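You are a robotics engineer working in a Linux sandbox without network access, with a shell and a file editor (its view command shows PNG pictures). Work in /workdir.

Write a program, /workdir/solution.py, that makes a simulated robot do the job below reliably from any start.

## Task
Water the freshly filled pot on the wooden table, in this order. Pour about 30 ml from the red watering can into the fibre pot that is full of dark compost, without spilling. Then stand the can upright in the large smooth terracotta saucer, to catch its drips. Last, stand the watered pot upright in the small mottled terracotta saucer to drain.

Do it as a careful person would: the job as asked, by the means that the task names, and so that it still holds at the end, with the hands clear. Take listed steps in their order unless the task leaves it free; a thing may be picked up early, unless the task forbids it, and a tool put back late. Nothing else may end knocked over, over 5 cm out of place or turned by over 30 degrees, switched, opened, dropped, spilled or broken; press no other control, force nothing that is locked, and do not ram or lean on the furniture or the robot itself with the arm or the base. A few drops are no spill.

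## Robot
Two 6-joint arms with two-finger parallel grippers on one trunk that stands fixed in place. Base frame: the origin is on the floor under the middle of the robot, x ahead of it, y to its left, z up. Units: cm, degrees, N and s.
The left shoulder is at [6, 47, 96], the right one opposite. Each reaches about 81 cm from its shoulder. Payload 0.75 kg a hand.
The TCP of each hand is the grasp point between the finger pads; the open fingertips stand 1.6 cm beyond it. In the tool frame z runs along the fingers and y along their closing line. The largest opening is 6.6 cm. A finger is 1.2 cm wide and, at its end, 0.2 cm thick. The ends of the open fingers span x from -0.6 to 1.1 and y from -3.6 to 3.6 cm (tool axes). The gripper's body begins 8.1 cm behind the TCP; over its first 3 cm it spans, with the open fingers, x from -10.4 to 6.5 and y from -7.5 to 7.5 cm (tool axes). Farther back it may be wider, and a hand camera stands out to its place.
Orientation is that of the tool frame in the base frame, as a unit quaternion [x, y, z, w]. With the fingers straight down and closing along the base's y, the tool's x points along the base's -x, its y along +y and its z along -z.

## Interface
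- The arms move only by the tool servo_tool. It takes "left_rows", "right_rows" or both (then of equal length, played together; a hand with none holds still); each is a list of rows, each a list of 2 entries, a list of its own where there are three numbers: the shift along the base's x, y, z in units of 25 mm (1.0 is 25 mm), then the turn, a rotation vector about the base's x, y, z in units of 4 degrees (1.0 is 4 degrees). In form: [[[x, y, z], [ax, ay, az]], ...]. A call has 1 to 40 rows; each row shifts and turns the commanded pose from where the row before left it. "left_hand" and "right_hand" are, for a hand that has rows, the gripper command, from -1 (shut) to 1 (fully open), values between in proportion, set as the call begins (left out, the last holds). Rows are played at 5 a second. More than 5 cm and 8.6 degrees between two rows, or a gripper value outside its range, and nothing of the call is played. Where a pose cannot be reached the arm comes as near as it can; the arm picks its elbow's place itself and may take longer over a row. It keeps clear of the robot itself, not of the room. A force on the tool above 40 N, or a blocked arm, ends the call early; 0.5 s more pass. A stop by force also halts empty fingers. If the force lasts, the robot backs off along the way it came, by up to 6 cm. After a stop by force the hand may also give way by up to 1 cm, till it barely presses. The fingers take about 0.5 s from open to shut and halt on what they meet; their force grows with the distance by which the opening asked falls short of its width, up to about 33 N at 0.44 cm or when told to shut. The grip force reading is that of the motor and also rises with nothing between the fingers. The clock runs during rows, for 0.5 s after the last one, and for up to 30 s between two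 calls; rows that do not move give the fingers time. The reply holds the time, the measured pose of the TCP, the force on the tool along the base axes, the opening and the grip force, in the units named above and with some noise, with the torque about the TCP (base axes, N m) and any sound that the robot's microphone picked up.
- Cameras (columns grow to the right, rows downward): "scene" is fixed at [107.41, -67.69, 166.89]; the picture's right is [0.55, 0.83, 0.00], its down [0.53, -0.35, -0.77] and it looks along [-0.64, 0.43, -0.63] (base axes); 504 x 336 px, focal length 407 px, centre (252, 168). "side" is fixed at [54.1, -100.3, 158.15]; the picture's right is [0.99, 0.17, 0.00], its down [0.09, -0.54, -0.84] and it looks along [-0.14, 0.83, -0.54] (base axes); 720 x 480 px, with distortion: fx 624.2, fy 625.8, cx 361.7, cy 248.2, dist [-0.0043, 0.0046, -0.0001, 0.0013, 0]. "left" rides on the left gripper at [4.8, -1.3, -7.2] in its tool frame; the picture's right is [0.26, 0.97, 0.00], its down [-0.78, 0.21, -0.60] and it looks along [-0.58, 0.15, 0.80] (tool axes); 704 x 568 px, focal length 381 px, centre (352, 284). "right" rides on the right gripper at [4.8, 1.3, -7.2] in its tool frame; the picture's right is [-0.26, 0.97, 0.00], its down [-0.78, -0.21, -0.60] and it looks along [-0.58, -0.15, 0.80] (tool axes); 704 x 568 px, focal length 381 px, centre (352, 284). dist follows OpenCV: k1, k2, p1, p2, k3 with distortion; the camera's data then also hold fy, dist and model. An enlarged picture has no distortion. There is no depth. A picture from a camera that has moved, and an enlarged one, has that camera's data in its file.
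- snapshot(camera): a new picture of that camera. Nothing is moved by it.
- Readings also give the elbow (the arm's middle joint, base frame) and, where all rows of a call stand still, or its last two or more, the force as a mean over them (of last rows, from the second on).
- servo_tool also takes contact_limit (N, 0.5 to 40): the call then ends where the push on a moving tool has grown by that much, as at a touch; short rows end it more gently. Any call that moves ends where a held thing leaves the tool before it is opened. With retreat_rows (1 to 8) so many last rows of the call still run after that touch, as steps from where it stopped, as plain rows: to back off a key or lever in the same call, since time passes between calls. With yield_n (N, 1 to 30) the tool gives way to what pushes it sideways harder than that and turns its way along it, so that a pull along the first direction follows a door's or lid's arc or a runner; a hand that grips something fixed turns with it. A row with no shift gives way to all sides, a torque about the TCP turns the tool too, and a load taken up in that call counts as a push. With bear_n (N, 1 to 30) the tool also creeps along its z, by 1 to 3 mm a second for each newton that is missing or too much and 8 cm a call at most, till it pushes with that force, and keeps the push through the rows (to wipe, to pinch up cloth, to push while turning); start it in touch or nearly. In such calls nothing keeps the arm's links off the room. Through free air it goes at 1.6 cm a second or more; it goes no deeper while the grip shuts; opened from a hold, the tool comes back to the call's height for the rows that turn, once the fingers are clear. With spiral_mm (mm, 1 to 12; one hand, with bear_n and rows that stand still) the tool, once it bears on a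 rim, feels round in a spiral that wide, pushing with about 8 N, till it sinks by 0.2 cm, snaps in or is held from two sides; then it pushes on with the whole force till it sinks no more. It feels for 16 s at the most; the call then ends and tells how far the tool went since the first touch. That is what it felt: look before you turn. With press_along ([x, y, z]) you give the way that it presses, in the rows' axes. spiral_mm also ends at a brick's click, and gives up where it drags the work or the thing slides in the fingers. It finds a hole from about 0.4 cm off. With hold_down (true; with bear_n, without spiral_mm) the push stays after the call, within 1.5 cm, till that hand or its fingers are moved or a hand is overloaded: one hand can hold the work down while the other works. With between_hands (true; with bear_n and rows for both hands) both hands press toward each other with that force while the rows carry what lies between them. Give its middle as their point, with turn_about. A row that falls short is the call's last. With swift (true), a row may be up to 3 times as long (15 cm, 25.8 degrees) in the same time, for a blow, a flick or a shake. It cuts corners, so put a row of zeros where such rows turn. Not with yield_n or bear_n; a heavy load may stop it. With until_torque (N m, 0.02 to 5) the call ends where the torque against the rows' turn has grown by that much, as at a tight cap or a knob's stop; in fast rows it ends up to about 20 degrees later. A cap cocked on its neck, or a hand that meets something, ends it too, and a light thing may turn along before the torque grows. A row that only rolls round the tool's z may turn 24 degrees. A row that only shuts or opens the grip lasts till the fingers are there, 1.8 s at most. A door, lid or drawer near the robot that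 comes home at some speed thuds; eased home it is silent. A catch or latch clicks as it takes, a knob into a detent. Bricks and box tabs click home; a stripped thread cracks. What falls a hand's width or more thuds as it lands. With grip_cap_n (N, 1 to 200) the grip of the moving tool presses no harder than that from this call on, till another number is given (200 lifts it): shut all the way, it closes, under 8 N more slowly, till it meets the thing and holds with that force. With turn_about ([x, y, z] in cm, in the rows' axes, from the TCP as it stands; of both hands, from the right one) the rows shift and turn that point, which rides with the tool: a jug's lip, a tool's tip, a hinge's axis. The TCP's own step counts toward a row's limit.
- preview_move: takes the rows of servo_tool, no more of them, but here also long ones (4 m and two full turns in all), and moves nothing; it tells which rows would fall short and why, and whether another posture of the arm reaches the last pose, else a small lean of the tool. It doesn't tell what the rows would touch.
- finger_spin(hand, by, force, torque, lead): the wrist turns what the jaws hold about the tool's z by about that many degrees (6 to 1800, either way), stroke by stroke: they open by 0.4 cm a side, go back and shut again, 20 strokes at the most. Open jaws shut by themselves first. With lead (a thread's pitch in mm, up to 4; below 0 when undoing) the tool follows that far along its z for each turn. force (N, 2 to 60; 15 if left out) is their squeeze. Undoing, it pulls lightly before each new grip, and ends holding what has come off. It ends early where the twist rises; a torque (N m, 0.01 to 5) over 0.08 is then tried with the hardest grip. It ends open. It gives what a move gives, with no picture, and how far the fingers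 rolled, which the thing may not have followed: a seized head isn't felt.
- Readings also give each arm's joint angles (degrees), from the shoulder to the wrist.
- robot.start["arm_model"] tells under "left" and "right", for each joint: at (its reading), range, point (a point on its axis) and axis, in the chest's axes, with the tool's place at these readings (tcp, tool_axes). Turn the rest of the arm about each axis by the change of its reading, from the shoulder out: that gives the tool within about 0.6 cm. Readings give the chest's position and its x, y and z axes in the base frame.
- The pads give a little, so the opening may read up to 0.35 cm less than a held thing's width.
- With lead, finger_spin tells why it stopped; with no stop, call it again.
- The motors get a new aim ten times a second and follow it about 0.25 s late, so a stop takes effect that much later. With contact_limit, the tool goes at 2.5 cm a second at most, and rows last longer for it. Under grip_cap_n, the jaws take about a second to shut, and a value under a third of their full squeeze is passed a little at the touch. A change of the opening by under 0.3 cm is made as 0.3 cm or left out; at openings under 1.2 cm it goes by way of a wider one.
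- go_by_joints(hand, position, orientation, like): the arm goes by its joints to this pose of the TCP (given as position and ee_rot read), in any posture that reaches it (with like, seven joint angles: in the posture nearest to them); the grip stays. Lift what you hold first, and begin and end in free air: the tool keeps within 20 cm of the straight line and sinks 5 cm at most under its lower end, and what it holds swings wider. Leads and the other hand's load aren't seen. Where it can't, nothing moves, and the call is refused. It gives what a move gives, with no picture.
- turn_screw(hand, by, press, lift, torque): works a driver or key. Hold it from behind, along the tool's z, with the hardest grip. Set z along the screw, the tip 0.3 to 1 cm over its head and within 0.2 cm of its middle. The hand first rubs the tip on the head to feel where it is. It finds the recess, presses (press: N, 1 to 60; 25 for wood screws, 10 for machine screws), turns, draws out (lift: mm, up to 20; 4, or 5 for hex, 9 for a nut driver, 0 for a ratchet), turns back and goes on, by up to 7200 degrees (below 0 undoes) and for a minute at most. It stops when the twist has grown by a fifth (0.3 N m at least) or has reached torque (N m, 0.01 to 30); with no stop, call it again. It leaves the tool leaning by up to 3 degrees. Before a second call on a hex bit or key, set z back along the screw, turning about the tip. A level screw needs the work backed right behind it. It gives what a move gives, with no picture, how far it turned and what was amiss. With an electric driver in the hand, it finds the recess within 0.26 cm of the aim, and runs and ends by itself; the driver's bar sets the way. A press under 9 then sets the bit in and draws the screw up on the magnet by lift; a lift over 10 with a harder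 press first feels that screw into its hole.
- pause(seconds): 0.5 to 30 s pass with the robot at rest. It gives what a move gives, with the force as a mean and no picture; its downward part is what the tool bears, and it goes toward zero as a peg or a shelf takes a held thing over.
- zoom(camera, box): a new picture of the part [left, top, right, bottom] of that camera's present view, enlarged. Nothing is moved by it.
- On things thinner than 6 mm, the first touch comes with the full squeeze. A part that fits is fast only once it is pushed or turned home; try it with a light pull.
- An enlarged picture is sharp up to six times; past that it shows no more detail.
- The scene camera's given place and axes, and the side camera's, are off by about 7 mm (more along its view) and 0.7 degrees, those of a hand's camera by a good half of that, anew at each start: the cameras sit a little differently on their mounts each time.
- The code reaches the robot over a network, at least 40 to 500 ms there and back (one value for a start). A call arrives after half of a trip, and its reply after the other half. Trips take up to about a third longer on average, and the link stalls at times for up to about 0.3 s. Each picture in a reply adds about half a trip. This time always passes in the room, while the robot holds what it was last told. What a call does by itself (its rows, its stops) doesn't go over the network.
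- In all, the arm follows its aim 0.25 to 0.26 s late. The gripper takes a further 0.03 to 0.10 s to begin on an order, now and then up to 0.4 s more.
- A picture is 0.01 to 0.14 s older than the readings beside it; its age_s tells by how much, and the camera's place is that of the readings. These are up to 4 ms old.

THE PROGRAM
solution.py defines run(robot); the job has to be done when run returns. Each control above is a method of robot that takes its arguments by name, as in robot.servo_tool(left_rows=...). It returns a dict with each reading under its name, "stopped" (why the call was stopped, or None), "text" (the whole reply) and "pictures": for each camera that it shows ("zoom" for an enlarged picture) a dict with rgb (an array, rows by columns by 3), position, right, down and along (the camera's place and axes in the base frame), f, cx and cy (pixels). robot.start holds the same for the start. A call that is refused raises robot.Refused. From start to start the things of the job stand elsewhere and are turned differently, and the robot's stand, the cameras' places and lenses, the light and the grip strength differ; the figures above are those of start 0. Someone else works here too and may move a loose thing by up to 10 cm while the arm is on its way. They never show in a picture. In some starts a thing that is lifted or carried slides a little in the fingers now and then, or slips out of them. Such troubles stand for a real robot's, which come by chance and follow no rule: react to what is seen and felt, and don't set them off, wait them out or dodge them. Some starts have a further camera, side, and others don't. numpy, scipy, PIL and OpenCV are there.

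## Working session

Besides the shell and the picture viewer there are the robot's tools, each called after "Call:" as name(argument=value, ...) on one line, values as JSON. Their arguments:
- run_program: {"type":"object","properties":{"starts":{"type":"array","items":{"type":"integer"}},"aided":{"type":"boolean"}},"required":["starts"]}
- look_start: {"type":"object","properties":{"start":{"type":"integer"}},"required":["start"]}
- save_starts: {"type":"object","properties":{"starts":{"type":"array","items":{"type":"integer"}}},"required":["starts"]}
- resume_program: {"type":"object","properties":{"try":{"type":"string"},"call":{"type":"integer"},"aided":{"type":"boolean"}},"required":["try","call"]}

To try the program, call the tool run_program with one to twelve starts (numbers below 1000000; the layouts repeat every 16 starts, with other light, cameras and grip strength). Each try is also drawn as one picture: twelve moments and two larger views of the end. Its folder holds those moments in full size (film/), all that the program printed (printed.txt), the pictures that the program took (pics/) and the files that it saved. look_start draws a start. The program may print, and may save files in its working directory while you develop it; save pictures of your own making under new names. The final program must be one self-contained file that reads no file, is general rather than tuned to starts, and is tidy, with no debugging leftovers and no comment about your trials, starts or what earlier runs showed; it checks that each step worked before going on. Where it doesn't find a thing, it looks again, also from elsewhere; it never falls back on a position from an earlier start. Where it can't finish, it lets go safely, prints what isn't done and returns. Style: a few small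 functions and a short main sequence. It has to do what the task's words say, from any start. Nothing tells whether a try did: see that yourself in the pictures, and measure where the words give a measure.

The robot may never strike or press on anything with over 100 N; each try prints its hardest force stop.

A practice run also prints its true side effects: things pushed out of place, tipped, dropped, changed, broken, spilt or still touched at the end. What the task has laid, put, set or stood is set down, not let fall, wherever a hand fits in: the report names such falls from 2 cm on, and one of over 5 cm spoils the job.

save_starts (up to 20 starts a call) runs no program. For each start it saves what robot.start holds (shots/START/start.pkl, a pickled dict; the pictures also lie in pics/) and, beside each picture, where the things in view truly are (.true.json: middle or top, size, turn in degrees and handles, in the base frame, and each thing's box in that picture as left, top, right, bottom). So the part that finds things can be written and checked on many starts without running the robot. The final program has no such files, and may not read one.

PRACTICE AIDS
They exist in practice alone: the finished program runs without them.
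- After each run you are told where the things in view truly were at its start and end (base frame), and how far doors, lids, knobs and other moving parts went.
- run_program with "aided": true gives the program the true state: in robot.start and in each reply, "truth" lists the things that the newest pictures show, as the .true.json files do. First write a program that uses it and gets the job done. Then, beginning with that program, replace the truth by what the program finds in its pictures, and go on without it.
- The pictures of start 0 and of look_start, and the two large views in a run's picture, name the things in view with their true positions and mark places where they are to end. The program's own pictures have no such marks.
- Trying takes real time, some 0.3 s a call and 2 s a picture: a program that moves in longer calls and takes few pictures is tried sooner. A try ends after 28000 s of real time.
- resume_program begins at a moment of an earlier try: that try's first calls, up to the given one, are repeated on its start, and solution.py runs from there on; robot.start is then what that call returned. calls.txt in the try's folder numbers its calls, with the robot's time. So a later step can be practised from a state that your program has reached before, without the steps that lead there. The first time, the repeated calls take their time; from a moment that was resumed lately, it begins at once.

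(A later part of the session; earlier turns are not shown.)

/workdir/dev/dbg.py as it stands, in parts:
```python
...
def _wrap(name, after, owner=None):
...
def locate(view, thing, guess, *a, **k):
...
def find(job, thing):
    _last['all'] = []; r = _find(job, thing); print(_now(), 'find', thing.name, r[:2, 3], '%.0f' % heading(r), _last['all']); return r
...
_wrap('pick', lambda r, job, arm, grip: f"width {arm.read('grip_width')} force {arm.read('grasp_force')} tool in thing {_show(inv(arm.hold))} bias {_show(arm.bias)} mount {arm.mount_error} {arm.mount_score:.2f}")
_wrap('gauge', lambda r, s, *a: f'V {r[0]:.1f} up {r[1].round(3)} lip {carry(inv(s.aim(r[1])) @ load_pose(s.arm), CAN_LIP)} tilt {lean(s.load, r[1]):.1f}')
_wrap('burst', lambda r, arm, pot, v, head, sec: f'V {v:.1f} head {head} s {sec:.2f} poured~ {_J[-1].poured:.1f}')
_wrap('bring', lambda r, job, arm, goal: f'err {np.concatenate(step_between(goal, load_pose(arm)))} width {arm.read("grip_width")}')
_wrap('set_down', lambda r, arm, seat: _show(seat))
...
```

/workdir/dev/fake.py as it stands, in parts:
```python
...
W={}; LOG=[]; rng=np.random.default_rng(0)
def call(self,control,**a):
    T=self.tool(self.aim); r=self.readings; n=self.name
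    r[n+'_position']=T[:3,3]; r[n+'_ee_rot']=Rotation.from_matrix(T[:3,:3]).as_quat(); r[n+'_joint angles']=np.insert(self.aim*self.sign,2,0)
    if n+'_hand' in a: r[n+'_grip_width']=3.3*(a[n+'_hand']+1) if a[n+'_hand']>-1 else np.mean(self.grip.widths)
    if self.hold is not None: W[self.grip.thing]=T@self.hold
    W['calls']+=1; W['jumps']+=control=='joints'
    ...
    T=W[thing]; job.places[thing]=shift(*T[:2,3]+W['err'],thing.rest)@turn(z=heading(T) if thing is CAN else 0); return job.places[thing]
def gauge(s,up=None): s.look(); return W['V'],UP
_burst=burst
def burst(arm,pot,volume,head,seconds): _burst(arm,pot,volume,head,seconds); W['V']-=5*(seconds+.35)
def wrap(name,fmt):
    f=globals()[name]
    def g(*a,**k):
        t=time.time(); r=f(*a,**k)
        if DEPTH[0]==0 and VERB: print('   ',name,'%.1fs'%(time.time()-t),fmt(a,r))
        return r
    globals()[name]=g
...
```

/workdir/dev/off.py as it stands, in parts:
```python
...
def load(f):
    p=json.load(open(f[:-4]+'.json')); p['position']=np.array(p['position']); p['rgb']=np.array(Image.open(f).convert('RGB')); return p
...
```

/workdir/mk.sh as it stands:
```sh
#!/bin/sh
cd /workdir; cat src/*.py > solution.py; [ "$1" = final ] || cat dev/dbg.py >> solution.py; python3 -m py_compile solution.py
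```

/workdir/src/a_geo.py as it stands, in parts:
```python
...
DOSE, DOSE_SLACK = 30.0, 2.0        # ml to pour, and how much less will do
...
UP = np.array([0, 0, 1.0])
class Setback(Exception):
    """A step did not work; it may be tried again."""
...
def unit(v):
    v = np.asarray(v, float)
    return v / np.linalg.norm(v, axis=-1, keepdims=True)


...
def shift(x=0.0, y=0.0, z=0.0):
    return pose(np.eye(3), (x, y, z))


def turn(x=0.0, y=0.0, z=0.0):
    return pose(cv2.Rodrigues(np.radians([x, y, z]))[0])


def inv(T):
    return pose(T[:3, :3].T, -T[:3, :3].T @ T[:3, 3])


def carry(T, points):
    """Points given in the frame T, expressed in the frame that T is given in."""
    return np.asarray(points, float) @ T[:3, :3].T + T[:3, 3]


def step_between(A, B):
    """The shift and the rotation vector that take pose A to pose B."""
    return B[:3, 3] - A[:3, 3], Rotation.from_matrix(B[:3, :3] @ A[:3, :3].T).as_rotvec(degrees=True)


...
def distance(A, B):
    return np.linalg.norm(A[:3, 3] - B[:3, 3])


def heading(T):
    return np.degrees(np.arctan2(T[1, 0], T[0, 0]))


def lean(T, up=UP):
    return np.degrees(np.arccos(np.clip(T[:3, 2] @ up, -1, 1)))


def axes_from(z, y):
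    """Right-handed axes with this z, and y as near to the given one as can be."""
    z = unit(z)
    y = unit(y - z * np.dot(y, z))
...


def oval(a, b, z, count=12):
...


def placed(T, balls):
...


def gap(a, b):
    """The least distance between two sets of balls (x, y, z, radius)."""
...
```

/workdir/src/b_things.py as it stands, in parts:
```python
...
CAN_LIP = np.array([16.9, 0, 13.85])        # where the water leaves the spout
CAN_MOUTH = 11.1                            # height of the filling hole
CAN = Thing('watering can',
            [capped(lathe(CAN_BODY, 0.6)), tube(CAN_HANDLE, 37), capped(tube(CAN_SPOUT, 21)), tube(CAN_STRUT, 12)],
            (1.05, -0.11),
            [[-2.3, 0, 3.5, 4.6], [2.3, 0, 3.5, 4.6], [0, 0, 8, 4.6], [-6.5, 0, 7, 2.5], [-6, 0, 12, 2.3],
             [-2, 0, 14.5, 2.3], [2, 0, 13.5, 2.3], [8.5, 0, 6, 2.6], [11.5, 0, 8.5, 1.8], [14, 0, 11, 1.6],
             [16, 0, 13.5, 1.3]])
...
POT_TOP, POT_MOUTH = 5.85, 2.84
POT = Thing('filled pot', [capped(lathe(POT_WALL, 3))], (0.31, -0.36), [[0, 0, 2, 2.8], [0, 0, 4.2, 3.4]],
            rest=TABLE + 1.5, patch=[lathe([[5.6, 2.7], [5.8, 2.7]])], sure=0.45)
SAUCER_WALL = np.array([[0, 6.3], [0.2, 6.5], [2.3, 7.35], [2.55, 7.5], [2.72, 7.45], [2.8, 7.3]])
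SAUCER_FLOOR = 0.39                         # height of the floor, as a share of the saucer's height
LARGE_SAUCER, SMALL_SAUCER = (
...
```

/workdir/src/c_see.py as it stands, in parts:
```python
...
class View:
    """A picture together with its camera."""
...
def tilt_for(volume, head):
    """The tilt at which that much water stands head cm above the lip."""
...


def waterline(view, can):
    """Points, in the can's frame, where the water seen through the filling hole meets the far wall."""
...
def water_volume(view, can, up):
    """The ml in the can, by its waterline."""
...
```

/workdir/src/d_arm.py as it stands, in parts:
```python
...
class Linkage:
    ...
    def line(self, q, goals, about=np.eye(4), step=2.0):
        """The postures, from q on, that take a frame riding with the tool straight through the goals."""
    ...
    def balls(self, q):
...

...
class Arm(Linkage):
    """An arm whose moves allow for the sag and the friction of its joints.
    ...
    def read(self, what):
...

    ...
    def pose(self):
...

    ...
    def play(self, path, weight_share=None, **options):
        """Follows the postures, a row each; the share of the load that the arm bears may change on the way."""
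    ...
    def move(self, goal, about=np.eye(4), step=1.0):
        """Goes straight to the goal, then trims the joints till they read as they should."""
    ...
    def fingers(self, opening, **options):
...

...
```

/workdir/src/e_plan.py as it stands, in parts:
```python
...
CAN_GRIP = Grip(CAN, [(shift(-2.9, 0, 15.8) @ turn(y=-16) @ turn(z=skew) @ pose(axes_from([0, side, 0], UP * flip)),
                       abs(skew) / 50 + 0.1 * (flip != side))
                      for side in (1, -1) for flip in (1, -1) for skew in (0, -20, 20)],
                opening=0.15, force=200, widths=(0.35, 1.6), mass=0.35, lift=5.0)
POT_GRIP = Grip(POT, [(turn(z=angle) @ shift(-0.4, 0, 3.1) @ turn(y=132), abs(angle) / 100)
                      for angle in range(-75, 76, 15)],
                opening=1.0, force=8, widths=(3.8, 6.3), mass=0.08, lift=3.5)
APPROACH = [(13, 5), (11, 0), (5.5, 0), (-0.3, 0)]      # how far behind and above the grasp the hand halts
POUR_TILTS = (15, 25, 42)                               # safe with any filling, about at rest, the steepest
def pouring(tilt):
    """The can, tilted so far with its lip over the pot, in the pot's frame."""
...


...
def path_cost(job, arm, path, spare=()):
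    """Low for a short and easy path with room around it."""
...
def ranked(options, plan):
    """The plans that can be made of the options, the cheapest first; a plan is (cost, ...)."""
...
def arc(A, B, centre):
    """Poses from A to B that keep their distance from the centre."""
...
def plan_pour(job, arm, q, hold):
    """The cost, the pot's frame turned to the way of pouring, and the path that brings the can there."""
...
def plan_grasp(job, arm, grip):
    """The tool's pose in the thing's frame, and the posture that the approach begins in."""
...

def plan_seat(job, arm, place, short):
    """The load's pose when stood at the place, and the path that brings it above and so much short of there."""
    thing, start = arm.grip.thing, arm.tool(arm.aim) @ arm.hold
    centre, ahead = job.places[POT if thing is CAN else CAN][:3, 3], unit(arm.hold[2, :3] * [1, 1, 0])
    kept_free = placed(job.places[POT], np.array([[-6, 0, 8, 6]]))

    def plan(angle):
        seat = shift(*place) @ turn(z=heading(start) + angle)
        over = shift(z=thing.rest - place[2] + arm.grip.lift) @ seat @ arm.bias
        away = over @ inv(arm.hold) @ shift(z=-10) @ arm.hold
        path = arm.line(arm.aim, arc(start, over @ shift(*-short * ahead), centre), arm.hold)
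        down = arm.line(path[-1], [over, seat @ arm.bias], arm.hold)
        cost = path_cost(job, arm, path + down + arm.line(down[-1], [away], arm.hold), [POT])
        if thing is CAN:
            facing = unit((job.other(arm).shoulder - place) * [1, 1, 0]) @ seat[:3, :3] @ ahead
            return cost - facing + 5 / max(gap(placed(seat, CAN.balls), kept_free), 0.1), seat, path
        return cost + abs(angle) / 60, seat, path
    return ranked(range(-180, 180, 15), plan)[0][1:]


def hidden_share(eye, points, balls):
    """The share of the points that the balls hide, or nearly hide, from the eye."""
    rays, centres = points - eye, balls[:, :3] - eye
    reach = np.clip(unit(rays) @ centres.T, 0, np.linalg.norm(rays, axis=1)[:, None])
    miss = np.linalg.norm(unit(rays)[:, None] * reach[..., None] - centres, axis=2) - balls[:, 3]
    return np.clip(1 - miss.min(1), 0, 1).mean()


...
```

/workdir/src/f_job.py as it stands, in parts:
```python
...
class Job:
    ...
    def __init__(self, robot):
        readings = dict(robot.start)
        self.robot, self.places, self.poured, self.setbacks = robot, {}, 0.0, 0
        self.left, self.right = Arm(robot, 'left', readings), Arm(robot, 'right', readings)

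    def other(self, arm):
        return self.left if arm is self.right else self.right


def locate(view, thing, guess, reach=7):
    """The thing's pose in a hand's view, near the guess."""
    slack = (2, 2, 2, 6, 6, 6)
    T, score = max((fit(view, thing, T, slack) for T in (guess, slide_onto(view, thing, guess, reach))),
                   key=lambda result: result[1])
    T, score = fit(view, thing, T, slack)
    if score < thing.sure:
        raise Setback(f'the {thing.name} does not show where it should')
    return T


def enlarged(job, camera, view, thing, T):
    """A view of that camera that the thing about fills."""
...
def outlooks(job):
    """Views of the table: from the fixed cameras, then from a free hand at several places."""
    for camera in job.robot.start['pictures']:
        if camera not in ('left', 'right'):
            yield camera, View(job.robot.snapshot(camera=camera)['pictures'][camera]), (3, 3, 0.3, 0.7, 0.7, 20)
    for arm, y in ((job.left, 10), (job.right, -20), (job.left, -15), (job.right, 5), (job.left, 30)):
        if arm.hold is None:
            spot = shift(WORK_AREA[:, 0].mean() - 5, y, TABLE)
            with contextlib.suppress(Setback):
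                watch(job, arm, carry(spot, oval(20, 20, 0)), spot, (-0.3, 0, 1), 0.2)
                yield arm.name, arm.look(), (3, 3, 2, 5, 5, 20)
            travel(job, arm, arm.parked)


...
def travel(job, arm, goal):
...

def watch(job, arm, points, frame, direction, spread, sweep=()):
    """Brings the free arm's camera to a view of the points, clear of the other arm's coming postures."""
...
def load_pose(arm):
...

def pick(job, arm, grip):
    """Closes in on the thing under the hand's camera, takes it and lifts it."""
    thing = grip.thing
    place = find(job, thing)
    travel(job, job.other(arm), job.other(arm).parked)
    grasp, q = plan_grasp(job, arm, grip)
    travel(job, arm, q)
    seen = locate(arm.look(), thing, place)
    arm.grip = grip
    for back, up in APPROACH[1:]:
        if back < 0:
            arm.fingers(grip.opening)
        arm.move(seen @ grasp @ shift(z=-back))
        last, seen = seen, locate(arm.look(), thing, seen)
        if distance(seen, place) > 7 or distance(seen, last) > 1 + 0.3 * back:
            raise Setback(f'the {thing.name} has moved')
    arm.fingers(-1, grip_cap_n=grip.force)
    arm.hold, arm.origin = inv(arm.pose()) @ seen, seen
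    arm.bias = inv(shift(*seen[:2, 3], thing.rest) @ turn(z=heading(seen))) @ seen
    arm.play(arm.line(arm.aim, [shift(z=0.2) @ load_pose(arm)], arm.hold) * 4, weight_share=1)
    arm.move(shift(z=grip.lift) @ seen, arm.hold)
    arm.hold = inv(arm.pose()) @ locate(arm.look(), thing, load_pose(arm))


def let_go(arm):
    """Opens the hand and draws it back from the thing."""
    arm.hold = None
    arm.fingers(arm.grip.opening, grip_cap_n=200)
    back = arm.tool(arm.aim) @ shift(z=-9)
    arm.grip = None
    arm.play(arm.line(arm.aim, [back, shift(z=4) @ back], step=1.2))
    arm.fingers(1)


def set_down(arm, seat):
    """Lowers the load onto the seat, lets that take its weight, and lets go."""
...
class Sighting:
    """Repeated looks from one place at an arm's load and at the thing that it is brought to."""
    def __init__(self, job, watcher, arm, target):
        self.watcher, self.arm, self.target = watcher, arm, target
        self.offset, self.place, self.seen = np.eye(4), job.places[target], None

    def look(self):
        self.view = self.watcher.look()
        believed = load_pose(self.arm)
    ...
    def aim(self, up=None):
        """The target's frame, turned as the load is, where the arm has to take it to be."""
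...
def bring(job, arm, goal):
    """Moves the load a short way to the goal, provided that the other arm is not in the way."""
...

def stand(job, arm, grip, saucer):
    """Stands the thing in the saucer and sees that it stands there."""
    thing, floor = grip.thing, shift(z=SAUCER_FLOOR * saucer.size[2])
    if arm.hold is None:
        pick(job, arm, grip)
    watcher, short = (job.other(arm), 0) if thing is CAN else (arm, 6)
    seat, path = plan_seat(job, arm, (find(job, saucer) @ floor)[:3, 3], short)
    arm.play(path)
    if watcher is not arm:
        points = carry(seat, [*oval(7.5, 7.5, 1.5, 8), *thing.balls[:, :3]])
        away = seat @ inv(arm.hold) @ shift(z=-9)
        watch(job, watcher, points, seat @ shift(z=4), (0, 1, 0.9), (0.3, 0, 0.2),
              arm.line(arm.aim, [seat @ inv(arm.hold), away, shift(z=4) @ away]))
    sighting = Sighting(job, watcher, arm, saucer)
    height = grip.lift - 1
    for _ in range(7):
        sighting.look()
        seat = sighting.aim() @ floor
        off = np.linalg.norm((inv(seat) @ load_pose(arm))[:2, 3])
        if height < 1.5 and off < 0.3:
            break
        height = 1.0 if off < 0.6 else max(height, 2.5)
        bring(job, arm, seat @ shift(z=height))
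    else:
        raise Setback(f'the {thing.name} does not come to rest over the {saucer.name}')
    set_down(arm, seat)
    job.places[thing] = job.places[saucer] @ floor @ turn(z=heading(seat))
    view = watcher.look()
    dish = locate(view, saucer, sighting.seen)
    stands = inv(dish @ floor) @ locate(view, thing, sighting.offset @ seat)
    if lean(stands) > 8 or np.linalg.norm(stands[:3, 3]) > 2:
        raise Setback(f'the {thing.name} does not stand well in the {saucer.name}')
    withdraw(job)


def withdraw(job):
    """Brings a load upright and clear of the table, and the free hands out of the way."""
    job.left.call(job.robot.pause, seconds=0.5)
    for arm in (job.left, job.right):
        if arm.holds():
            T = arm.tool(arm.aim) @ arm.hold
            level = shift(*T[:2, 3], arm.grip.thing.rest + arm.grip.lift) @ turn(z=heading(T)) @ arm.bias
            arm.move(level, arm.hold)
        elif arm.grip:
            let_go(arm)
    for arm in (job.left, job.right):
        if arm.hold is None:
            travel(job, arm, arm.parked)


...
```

View /workdir/my/a.png

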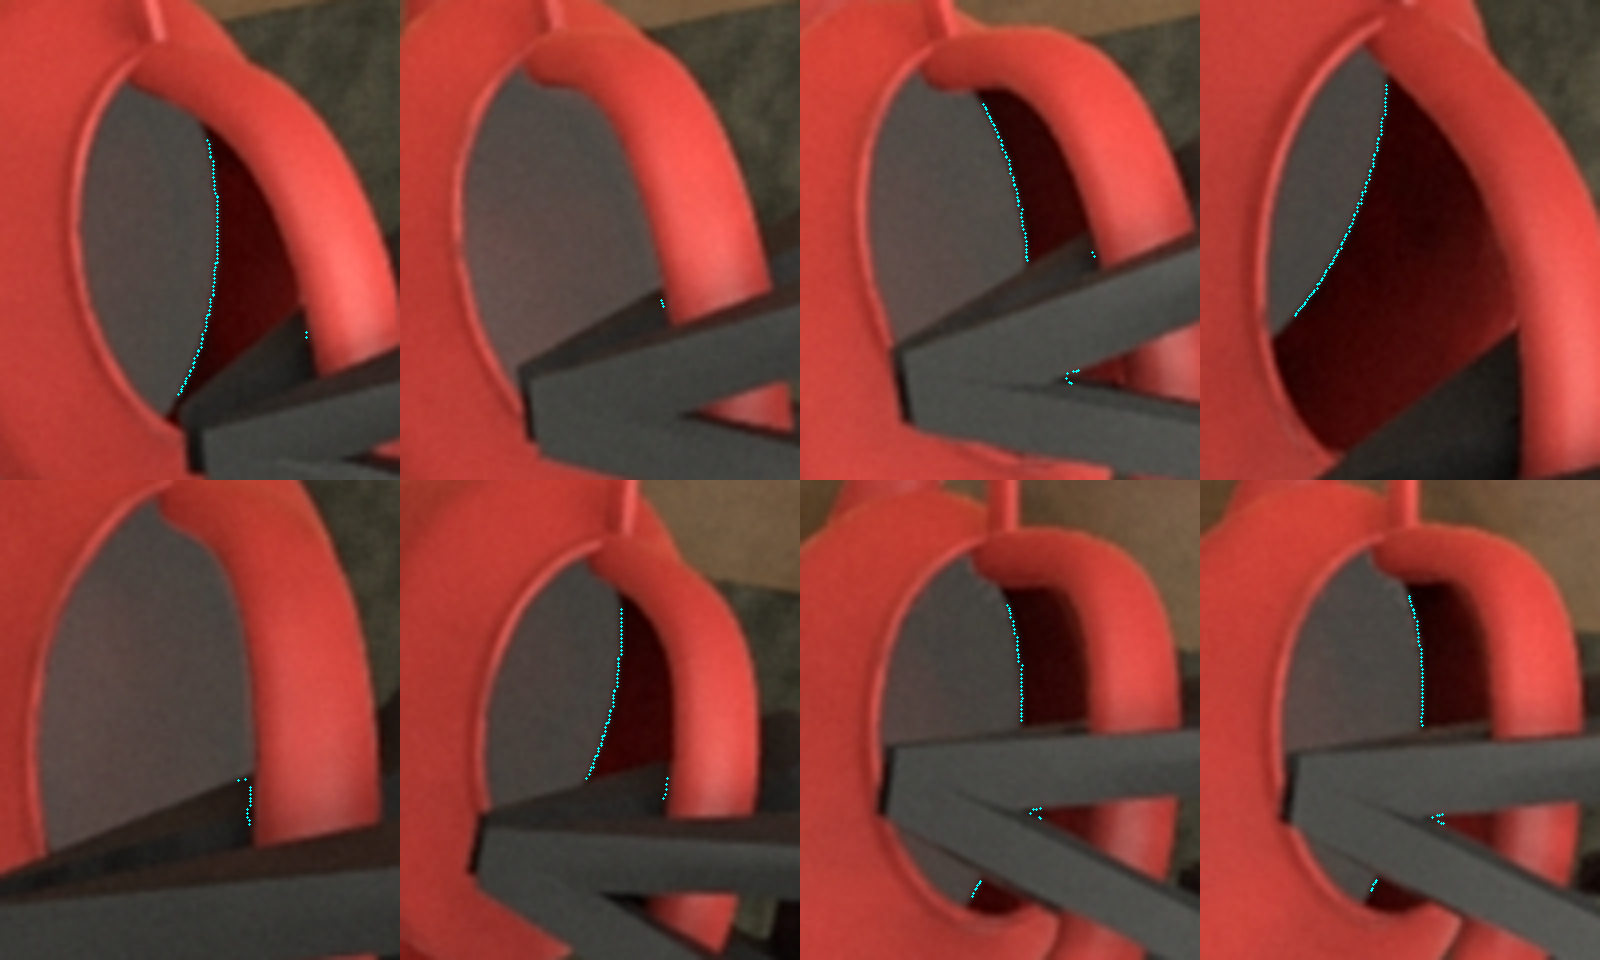

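```bash
cd /workdir; python3 - <<'E'
p='/workdir/src/f_job.py'; s=open(p).read()
def cut(a,b,new):
    global s
    i=s.index(a); j=s.index(b,i); s=s[:i]+new+s[j:]
s=s.replace("""        self.left, self.right = Arm(robot, 'left', readings), Arm(robot, 'right', readings)
""","""        self.left, self.right = Arm(robot, 'left', readings), Arm(robot, 'right', readings)
        self.fixed = {camera: View(picture) for camera, picture in robot.start['pictures'].items()
                      if camera not in ('left', 'right')}
""")
s=s.replace("""    for camera in job.robot.start['pictures']:
        if camera not in ('left', 'right'):
            yield camera,""","""    for camera in job.fixed:
        yield camera,""")
s=s.replace("def locate(view, thing, guess, reach=7):\n    \"\"\"The thing's pose in a hand's view, near the guess.\"\"\"","def locate(view, thing, guess, reach=11):\n    \"\"\"The thing's pose in the view, near the guess.\"\"\"")
cut("def pick(job","def let_go",'''def close_in(arm, place, grasp):
    """Takes the open hand to the grasp, with a look at each halt; gives the thing's pose by the arm's readings."""
    thing = arm.grip.thing
    seen = locate(arm.look(), thing, place)
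    for back, _ in APPROACH[1:] + APPROACH[-1:]:
        if distance(seen, place) > 7:
            break
        if back < 0:
            arm.fingers(arm.grip.opening)
        goal = seen @ grasp @ shift(z=-back)
        arm.move(goal)
        seen = locate(arm.look(), thing, seen)
        off = distance(goal, seen @ grasp @ shift(z=-back))
        if off > 1.5 + 0.3 * back:
            break
        if back < 0 and off < 0.6:
            return seen
    raise Setback(f'the {thing.name} has moved')


def pick(job, arm, grip):
    """Takes the thing and lifts it."""
    thing = grip.thing
    place = find(job, thing)
    travel(job, job.other(arm), job.other(arm).parked)
    grasp, q = plan_grasp(job, arm, grip)
    travel(job, arm, q)
    arm.grip = grip
    seen = close_in(arm, place, grasp)
    arm.fingers(-1, grip_cap_n=grip.force)
    arm.hold, arm.origin = inv(arm.pose()) @ seen, seen
    arm.bias = inv(shift(*seen[:2, 3], thing.rest) @ turn(z=heading(seen))) @ seen
    arm.play(arm.line(arm.aim, [shift(z=0.2) @ load_pose(arm)], arm.hold) * 4, weight_share=1)
    arm.move(shift(z=grip.lift) @ seen, arm.hold)
    load_pose(arm)


''')
s=s.replace("""job.places[target], None

""","""job.places[target], None
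        self.look()

""")
cut("def gauge(","def burst(",'''def vertical(job, sighting):
    """The vertical as the watching camera has it, carried over from the fixed cameras by way of the can."""
    believed, ups = load_pose(job.right), []
    for camera, view in job.fixed.items():
        with contextlib.suppress(Setback):
            ups.append(locate(enlarged(job, camera, view, CAN, believed), CAN, believed)[2, :3])
    return sighting.load[:3, :3] @ unit(np.mean(ups or [(believed @ inv(job.right.bias))[2, :3]], axis=0))


def line_up(job, sighting, tilt, up=None):
    """Brings the can to rest at this tilt with its lip over the pot."""
    for _ in range(6):
        goal, can = sighting.aim(up) @ pouring(tilt), load_pose(job.right)
        off = distance(goal @ shift(*CAN_LIP), can @ shift(*CAN_LIP))
        if off < 0.6 and np.linalg.norm(step_between(goal, can)[1]) < 2:
            return
        bring(job, job.right, shift(z=0.8 if off > 2 else 0) @ goal)
        sighting.look()
    raise Setback('the spout does not come to rest over the pot')


def steady_volume(sighting, up):
    """The ml in the can, from looks that agree."""
    volumes = []
    while len(volumes) < 2 or len(volumes) < 5 and abs(volumes[-1] - volumes[-2]) > 1.2:
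        sighting.look()
        volumes.append(water_volume(sighting.view, sighting.load, up))
    return np.median(volumes)


''')
cut("def burst(","def stand(",'''def burst(arm, pot, rest, tilt, seconds):
    """Tilts the can from rest, holds it there and tilts it back, all in one call."""
    tilts = [*np.linspace(rest, tilt, 7), *[tilt] * round(seconds * 5), *np.linspace(tilt, rest, 6)[1:]]
    path = [arm.line(arm.aim, [pot @ pouring(angle)], arm.hold)[-1] for angle in tilts]
    arm.play(path + path[-1:] * 3)


def dose(job, sighting):
    """Pours in bursts, reading the waterline after each, till the pot has had its share."""
    up, head, rate = vertical(job, sighting), 1.0, 6.0
    rest = tilt_for(water_volume(sighting.view, sighting.load, up), 0) - 6
    line_up(job, sighting, rest, up)
    volume = steady_volume(sighting, up)
    while job.poured < DOSE - DOSE_SLACK:
        if head > 2.5:
            raise Setback('the water does not flow')
        line_up(job, sighting, rest, up)
        seconds = np.clip(min(DOSE - job.poured, 13) / rate - 0.4, 0, 3)
        before, expected = job.poured, rate * (seconds + 0.4)
        job.poured += expected
        burst(job.right, sighting.aim(up), rest, tilt_for(volume, head), seconds)
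        left = steady_volume(sighting, up)
        flowed, volume = volume - left, left
        job.poured = before + flowed
        if flowed < 0.3 * expected:
            head += 0.3
        elif flowed > 4:
            rate = flowed / (seconds + 0.4)


def water_pot(job):
    arm, watcher = job.right, job.left
    if job.poured > DOSE - DOSE_SLACK:
        return
    find(job, POT)
    if arm.hold is None:
        pick(job, arm, CAN_GRIP)
        find(job, POT)
    _, pot, path = plan_pour(job, arm, arm.aim, arm.hold)
    arm.play(path)
    arm.move(pot @ shift(z=2) @ pouring(POUR_TILTS[0]) @ arm.bias, arm.hold)
    resting = pot @ pouring(POUR_TILTS[1])
    points = np.vstack([carry(resting, [*oval(3.7, 2.6, CAN_MOUTH, 8), CAN_LIP, [9, 0, 5.6], [0, 4, 1], [0, -4, 1]]),
                        carry(pot, oval(3, 3, POT_TOP, 4))])
    sweep = arm.line(arm.aim, [pot @ pouring(tilt) @ arm.bias for tilt in POUR_TILTS], arm.hold)
    watch(job, watcher, points, resting @ shift(z=CAN_MOUTH), (0.08, 0.53, 1), (0.1, 0.03, 0), sweep)
    sighting = Sighting(job, watcher, arm, POT)
    line_up(job, sighting, POUR_TILTS[0])
    with contextlib.suppress(Setback):
        watcher.move(sighting.offset @ sighting.aim() @ inv(pot) @ watcher.tool(watcher.aim))
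    sighting.look()
    dose(job, sighting)
    withdraw(job)


''')
cut("def stand(","def withdraw(",'''def stand(job, arm, grip, saucer):
    """Stands the thing in the saucer and sees that it stands there."""
    thing, watcher, floor = grip.thing, job.other(arm), shift(z=SAUCER_FLOOR * saucer.size[2])
    if arm.hold is None:
        pick(job, arm, grip)
    seat, path, sweep = plan_seat(job, arm, (find(job, saucer) @ floor)[:3, 3])
    arm.play(path)
    facing = pose(axes_from(UP, np.cross(UP, watcher.shoulder - seat[:3, 3])), carry(seat, [0, 0, 4]))
    points = np.vstack([carry(seat, thing.balls[:, :3]), carry(job.places[saucer], saucer.balls[:, :3])])
    watch(job, watcher, points, facing, (1, 0, 0.9), (0.1, 0.4, 0.2), sweep)
    sighting, height = Sighting(job, watcher, arm, saucer), grip.lift - 0.5
    for _ in range(7):
        seat = sighting.aim() @ floor
        off = np.linalg.norm((inv(seat) @ load_pose(arm))[:2, 3])
        if height < 1.5 and off < 0.35:
            break
        height = 1.0 if off < 0.7 else max(height, 2.5)
        bring(job, arm, seat @ shift(z=height))
        sighting.look()
    else:
        raise Setback(f'the {thing.name} does not come to rest over the {saucer.name}')
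    set_down(arm, seat)
    job.places[thing] = job.places[saucer] @ floor @ turn(z=heading(seat))
    view = watcher.look()
    stands = inv(locate(view, saucer, sighting.seen) @ floor) @ locate(view, thing, sighting.offset @ seat)
    if lean(stands) > 8 or np.linalg.norm(stands[:3, 3]) > 2:
        raise Setback(f'the {thing.name} does not stand well in the {saucer.name}')
    withdraw(job)


''')
s=s.replace("""    arm.play(arm.line(arm.aim, [back, shift(z=4) @ back], step=1.2))""","""    arm.play(arm.line(arm.aim, drawn_back(back), step=1.2))""").replace("    back = arm.tool(arm.aim) @ shift(z=-9)\n","").replace("drawn_back(back)","drawn_back(arm.tool(arm.aim))")
open(p,'w').write(s)

p='/workdir/src/e_plan.py'; s=open(p).read()
cut("def plan_seat(","def hidden_share",'''def drawn_back(tool):
    """The tool's poses on its way back from a thing."""
    return [tool @ shift(z=-9), shift(z=4) @ tool @ shift(z=-9)]


def plan_seat(job, arm, place):
    """The load's pose when stood at the place, the path that brings it above there, and the postures after that."""
    thing, start = arm.grip.thing, arm.tool(arm.aim) @ arm.hold
    centre = job.places[POT if thing is CAN else CAN][:3, 3]
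    kept_free = placed(job.places[POT], np.array([[-6, 0, 8, 6]]))

    def plan(angle):
        seat = shift(*place) @ turn(z=heading(start) + angle)
        over = shift(z=thing.rest - place[2] + arm.grip.lift) @ seat @ arm.bias
        tool = seat @ arm.bias @ inv(arm.hold)
        path = arm.line(arm.aim, arc(start, over, centre), arm.hold)
        sweep = arm.line(path[-1], [tool, *drawn_back(tool)])
        cost = path_cost(job, arm, path + sweep, [POT])
        if thing is CAN:
            facing = unit((job.other(arm).shoulder - place) * [1, 1, 0]) @ tool[:3, 2]
            return cost - facing + 5 / max(gap(placed(seat, CAN.balls), kept_free), 0.1), seat, path, sweep
        return cost + abs(angle) / 60, seat, path, sweep
    return ranked(range(-180, 180, 15), plan)[0][1:]


''')
s=s.replace("APPROACH = [(13, 5), (11, 0), (5.5, 0), (-0.3, 0)]      #","APPROACH = [(14, 1.5), (9.5, 0), (5.5, 0), (-0.3, 0)]   #")
s=s.replace("widths=(0.35, 1.6)","widths=(0.2, 1.6)").replace("force=8, widths=(3.8, 6.3)","force=6, widths=(3.5, 6.3)")
open(p,'w').write(s)
p='/workdir/src/b_things.py'; s=open(p).read()
s=s.replace("SAUCER_FLOOR = 0.39","SAUCER_FLOOR = 0.28")
open(p,'w').write(s)

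p='/workdir/dev/dbg.py'; s=open(p).read()
cut("_wrap('gauge'","_wrap('bring'",'''_wrap('vertical', lambda r, job, s: f'{r.round(3)} by pot {s.seen[:3,2].round(3)} by arm {(s.load[:3,:3] @ (load_pose(s.arm) @ inv(s.arm.bias))[2,:3]).round(3)}')
def _wv(r, view, can, up):
    e = carry(inv(can), view.eye) - [0, 0, 11.1]; X = waterline(view, can); h = X @ (up @ can[:3, :3]); k = abs(h - np.median(h)) < .25
    return f'V {r:.1f} tilt {lean(can, up):.1f} lat {np.degrees(np.arctan2(e[1], e[2])):.0f} fwd {np.degrees(np.arctan2(e[0], e[2])):.0f} n {k.sum()}/{len(X)} x {X[k,0].min():.1f}..{X[k,0].max():.1f} slope {np.degrees(np.polyfit(X[k,0], h[k], 1)[0]):.1f}'
_wrap('water_volume', _wv)
_wrap('steady_volume', lambda r, s, up: f'{r:.1f} lip {carry(inv(s.aim(up)) @ load_pose(s.arm), CAN_LIP)}')
_wrap('burst', lambda r, arm, pot, rest, tilt, sec: f'rest {rest:.1f} tilt {tilt:.1f} s {sec:.2f} poured~ {_J[-1].poured:.1f}')
''')
open(p,'w').write(s)
p='/workdir/dev/fake.py'; s=open(p).read()
cut("def gauge(","def wrap(",'''def water_volume(*a): return W['V']
def vertical(*a): return UP
_burst=burst
def burst(*a): _burst(*a); W['V']-=5*(a[-1]+.35)
''')
open(p,'w').write(s)
E
./mk.sh; python3 dev/fake.py "range(16)" v | grep -v calls | awk '/^[0-9]/{n=0} {n++; if(n==1||n==4||n==6||n>=9) print}' | cut -c1-100
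```

```text
0
    plan_view 1.1s 8 q [ -41.   11.   58.  -14.   60. -113.] eye [ 5. 18. 34.] d 39 gap 10.5
    plan_view 2.1s 8 q [-42.  19.  69. -52.  59. -47.] eye [33. -6. 30.] d 45 gap 12.9
    plan_view 1.0s 8 q [50. 35. 72. 71. 18. 42.] eye [29. -2. 17.] d 34 gap 5.6
Done: 30 ml poured, and the can and the pot stand in their saucers.
1
    plan_view 1.5s 8 q [-18.  26.  49. -58. 112. -49.] eye [ 2. 13. 27.] d 30 gap 10.2
    plan_view 3.7s 8 q [-65.  17.  63.  -4.  66. -29.] eye [26.  5. 25.] d 36 gap 11.7
    plan_view 1.4s 8 q [54. 29. 82. 84. 17. 29.] eye [29. -2. 17.] d 34 gap 6.5
Done: 30 ml poured, and the can and the pot stand in their saucers.
2
    plan_view 0.5s 8 q [ -56.   26.   50.   10.   47. -150.] eye [ 8. 15. 29.] d 34 gap 7.7
    plan_view 3.2s 8 q [-76.  19.  81.  50.  48.  63.] eye [26.  2. 22.] d 34 gap 8.6
    plan_view 2.0s 8 q [ 50.  33.  51.   6.  66. -28.] eye [31.  1. 17.] d 35 gap 7.7
Done: 30 ml poured, and the can and the pot stand in their saucers.
3
    plan_view 0.8s 8 q [-32.  16.  57. -10.  68. 164.] eye [ 1. 13. 26.] d 29 gap 6.8
    plan_view 2.5s 8 q [-55.  32.  48. -20.  68. -13.] eye [29.  1. 22.] d 36 gap 13.9
    plan_view 1.3s 8 q [47. 32. 77. 77. 18. 36.] eye [29. -2. 17.] d 34 gap 5.0
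Done: 30 ml poured, and the can and the pot stand in their saucers.
4
    plan_view 1.0s 8 q [-38.  24.  40.   1.  91. 137.] eye [ 3. 14. 27.] d 30 gap 8.2
    plan_view 3.3s 8 q [-58.  31.  56. -11.  62.  -1.] eye [24. -0. 17.] d 29 gap 8.2
    plan_view 1.3s 8 q [47. 30. 80. 83. 18. 29.] eye [29. -2. 17.] d 34 gap 5.1
Done: 30 ml poured, and the can and the pot stand in their saucers.
5
    plan_view 1.0s 8 q [-37.  21.  45.   0.  90. 138.] eye [ 3. 14. 27.] d 30 gap 9.1
    plan_view 3.9s 8 q [-39.  29.  65. -48.  67. -12.] eye [20. -6. 20.] d 29 gap 9.1
    plan_view 2.0s 8 q [ 53.  36.  46.   7.  68. -27.] eye [31.  1. 17.] d 35 gap 5.7
Done: 30 ml poured, and the can and the pot stand in their saucers.
6
    plan_view 0.8s 8 q [-40.  23.  49.  -3.  65. 155.] eye [ 1. 13. 26.] d 29 gap 6.7
    plan_view 1.4s 8 q [-45.  37.  53. -50.  56.  13.] eye [34. -7. 18.] d 39 gap 17.7
    plan_view 1.5s 8 q [43. 28. 83. 86. 17. 27.] eye [29. -2. 17.] d 34 gap 7.4
Done: 30 ml poured, and the can and the pot stand in their saucers.
7
    plan_view 1.5s 8 q [-20.  24.  60. -54.  98. -58.] eye [ 2. 11. 22.] d 25 gap 5.4
    plan_view 3.8s 8 q [-57.  22.  71. -12.  56.   0.] eye [24. -0. 17.] d 29 gap 8.6
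    plan_view 0.8s 8 q [50. 43. 57. 54. 21. 61.] eye [29. -2. 17.] d 34 gap 5.5
Done: 30 ml poured, and the can and the pot stand in their saucers.
8
    plan_view 1.1s 8 q [-17.  29.  45. -57. 116. -48.] eye [-1. 13. 24.] d 27 gap 8.2
    plan_view 4.4s 8 q [-37.  18.  83. -50.  65.  -5.] eye [20. -6. 20.] d 29 gap 9.4
    plan_view 1.4s 8 q [ 61.  31.  70. -51.  38. -53.] eye [31.  7. 17.] d 36 gap 8.5
Done: 30 ml poured, and the can and the pot stand in their saucers.
9
    plan_view 0.6s 8 q [ -59.   26.   56. -151.  -35.   12.] eye [ 6. 15. 28.] d 32 gap 5.7
    plan_view 1.4s 8 q [-83.  33.  54.  48.  58.  69.] eye [33.  4. 25.] d 42 gap 9.6
    plan_view 2.4s 8 q [ 48.  26.  68.  13.  47. -36.] eye [29.  4. 16.] d 33 gap 7.0
Done: 30 ml poured, and the can and the pot stand in their saucers.
10
    plan_view 0.8s 8 q [-32.  17.  56. -10.  68. 164.] eye [ 1. 13. 26.] d 29 gap 6.9
    plan_view 2.9s 8 q [-53.  23.  63. -20.  63.  -9.] eye [29.  1. 22.] d 36 gap 13.8
    plan_view 1.4s 8 q [ 57.  32.  70. -54.  37. -53.] eye [31.  7. 17.] d 36 gap 7.3
Done: 30 ml poured, and the can and the pot stand in their saucers.
11
    plan_view 1.7s 8 q [ -49.    5.   67.  -11.   63. -117.] eye [ 1. 16. 31.] d 35 gap 6.5
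    plan_view 3.9s 8 q [-53.  18.  61. -18.  83.  23.] eye [30. -5. 25.] d 39 gap 6.6
    plan_view 1.4s 8 q [53. 29. 81. 83. 17. 30.] eye [29. -2. 17.] d 34 gap 6.2
Done: 30 ml poured, and the can and the pot stand in their saucers.
12
    plan_view 1.3s 8 q [-43.  20.  51.   7.  87. 121.] eye [ 4. 12. 24.] d 27 gap 6.7
    plan_view 3.5s 8 q [-56.  27.  63. -12.  59.  -0.] eye [24. -0. 17.] d 29 gap 7.8
    plan_view 1.8s 8 q [ 60.  27.  77. -55.  36. -49.] eye [31.  7. 17.] d 36 gap 8.3
Done: 30 ml poured, and the can and the pot stand in their saucers.
13
    plan_view 0.9s 8 q [-31.  13.  62. -11.  67. 166.] eye [ 1. 13. 26.] d 29 gap 5.9
    plan_view 2.8s 8 q [-53.  25.  59. -19.  65. -10.] eye [29.  1. 22.] d 36 gap 13.7
    plan_view 1.4s 8 q [48. 29. 82. 83. 18. 29.] eye [29. -2. 17.] d 34 gap 5.3
Done: 30 ml poured, and the can and the pot stand in their saucers.
14
    plan_view 0.7s 8 q [-36.  27.  41.  -7.  73. 159.] eye [ 1. 13. 26.] d 29 gap 6.0
    plan_view 1.8s 8 q [-44.  31.  62. -52.  55.  17.] eye [34. -7. 18.] d 39 gap 18.1
    plan_view 1.6s 8 q [45. 27. 85. 89. 17. 23.] eye [29. -2. 17.] d 34 gap 7.9
Done: 30 ml poured, and the can and the pot stand in their saucers.
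15
    plan_view 1.5s 8 q [-40.  11.  72. -40.  47. -94.] eye [ 3. 15. 28.] d 32 gap 6.0
    plan_view 2.5s 8 q [-69.  29.  52.   6.  67.  -9.] eye [30.  5. 21.] d 36 gap 4.6
    plan_view 1.4s 8 q [49. 31. 79. 81. 18. 32.] eye [29. -2. 17.] d 34 gap 5.6
Done: 30 ml poured, and the can and the pot stand in their saucers.
```

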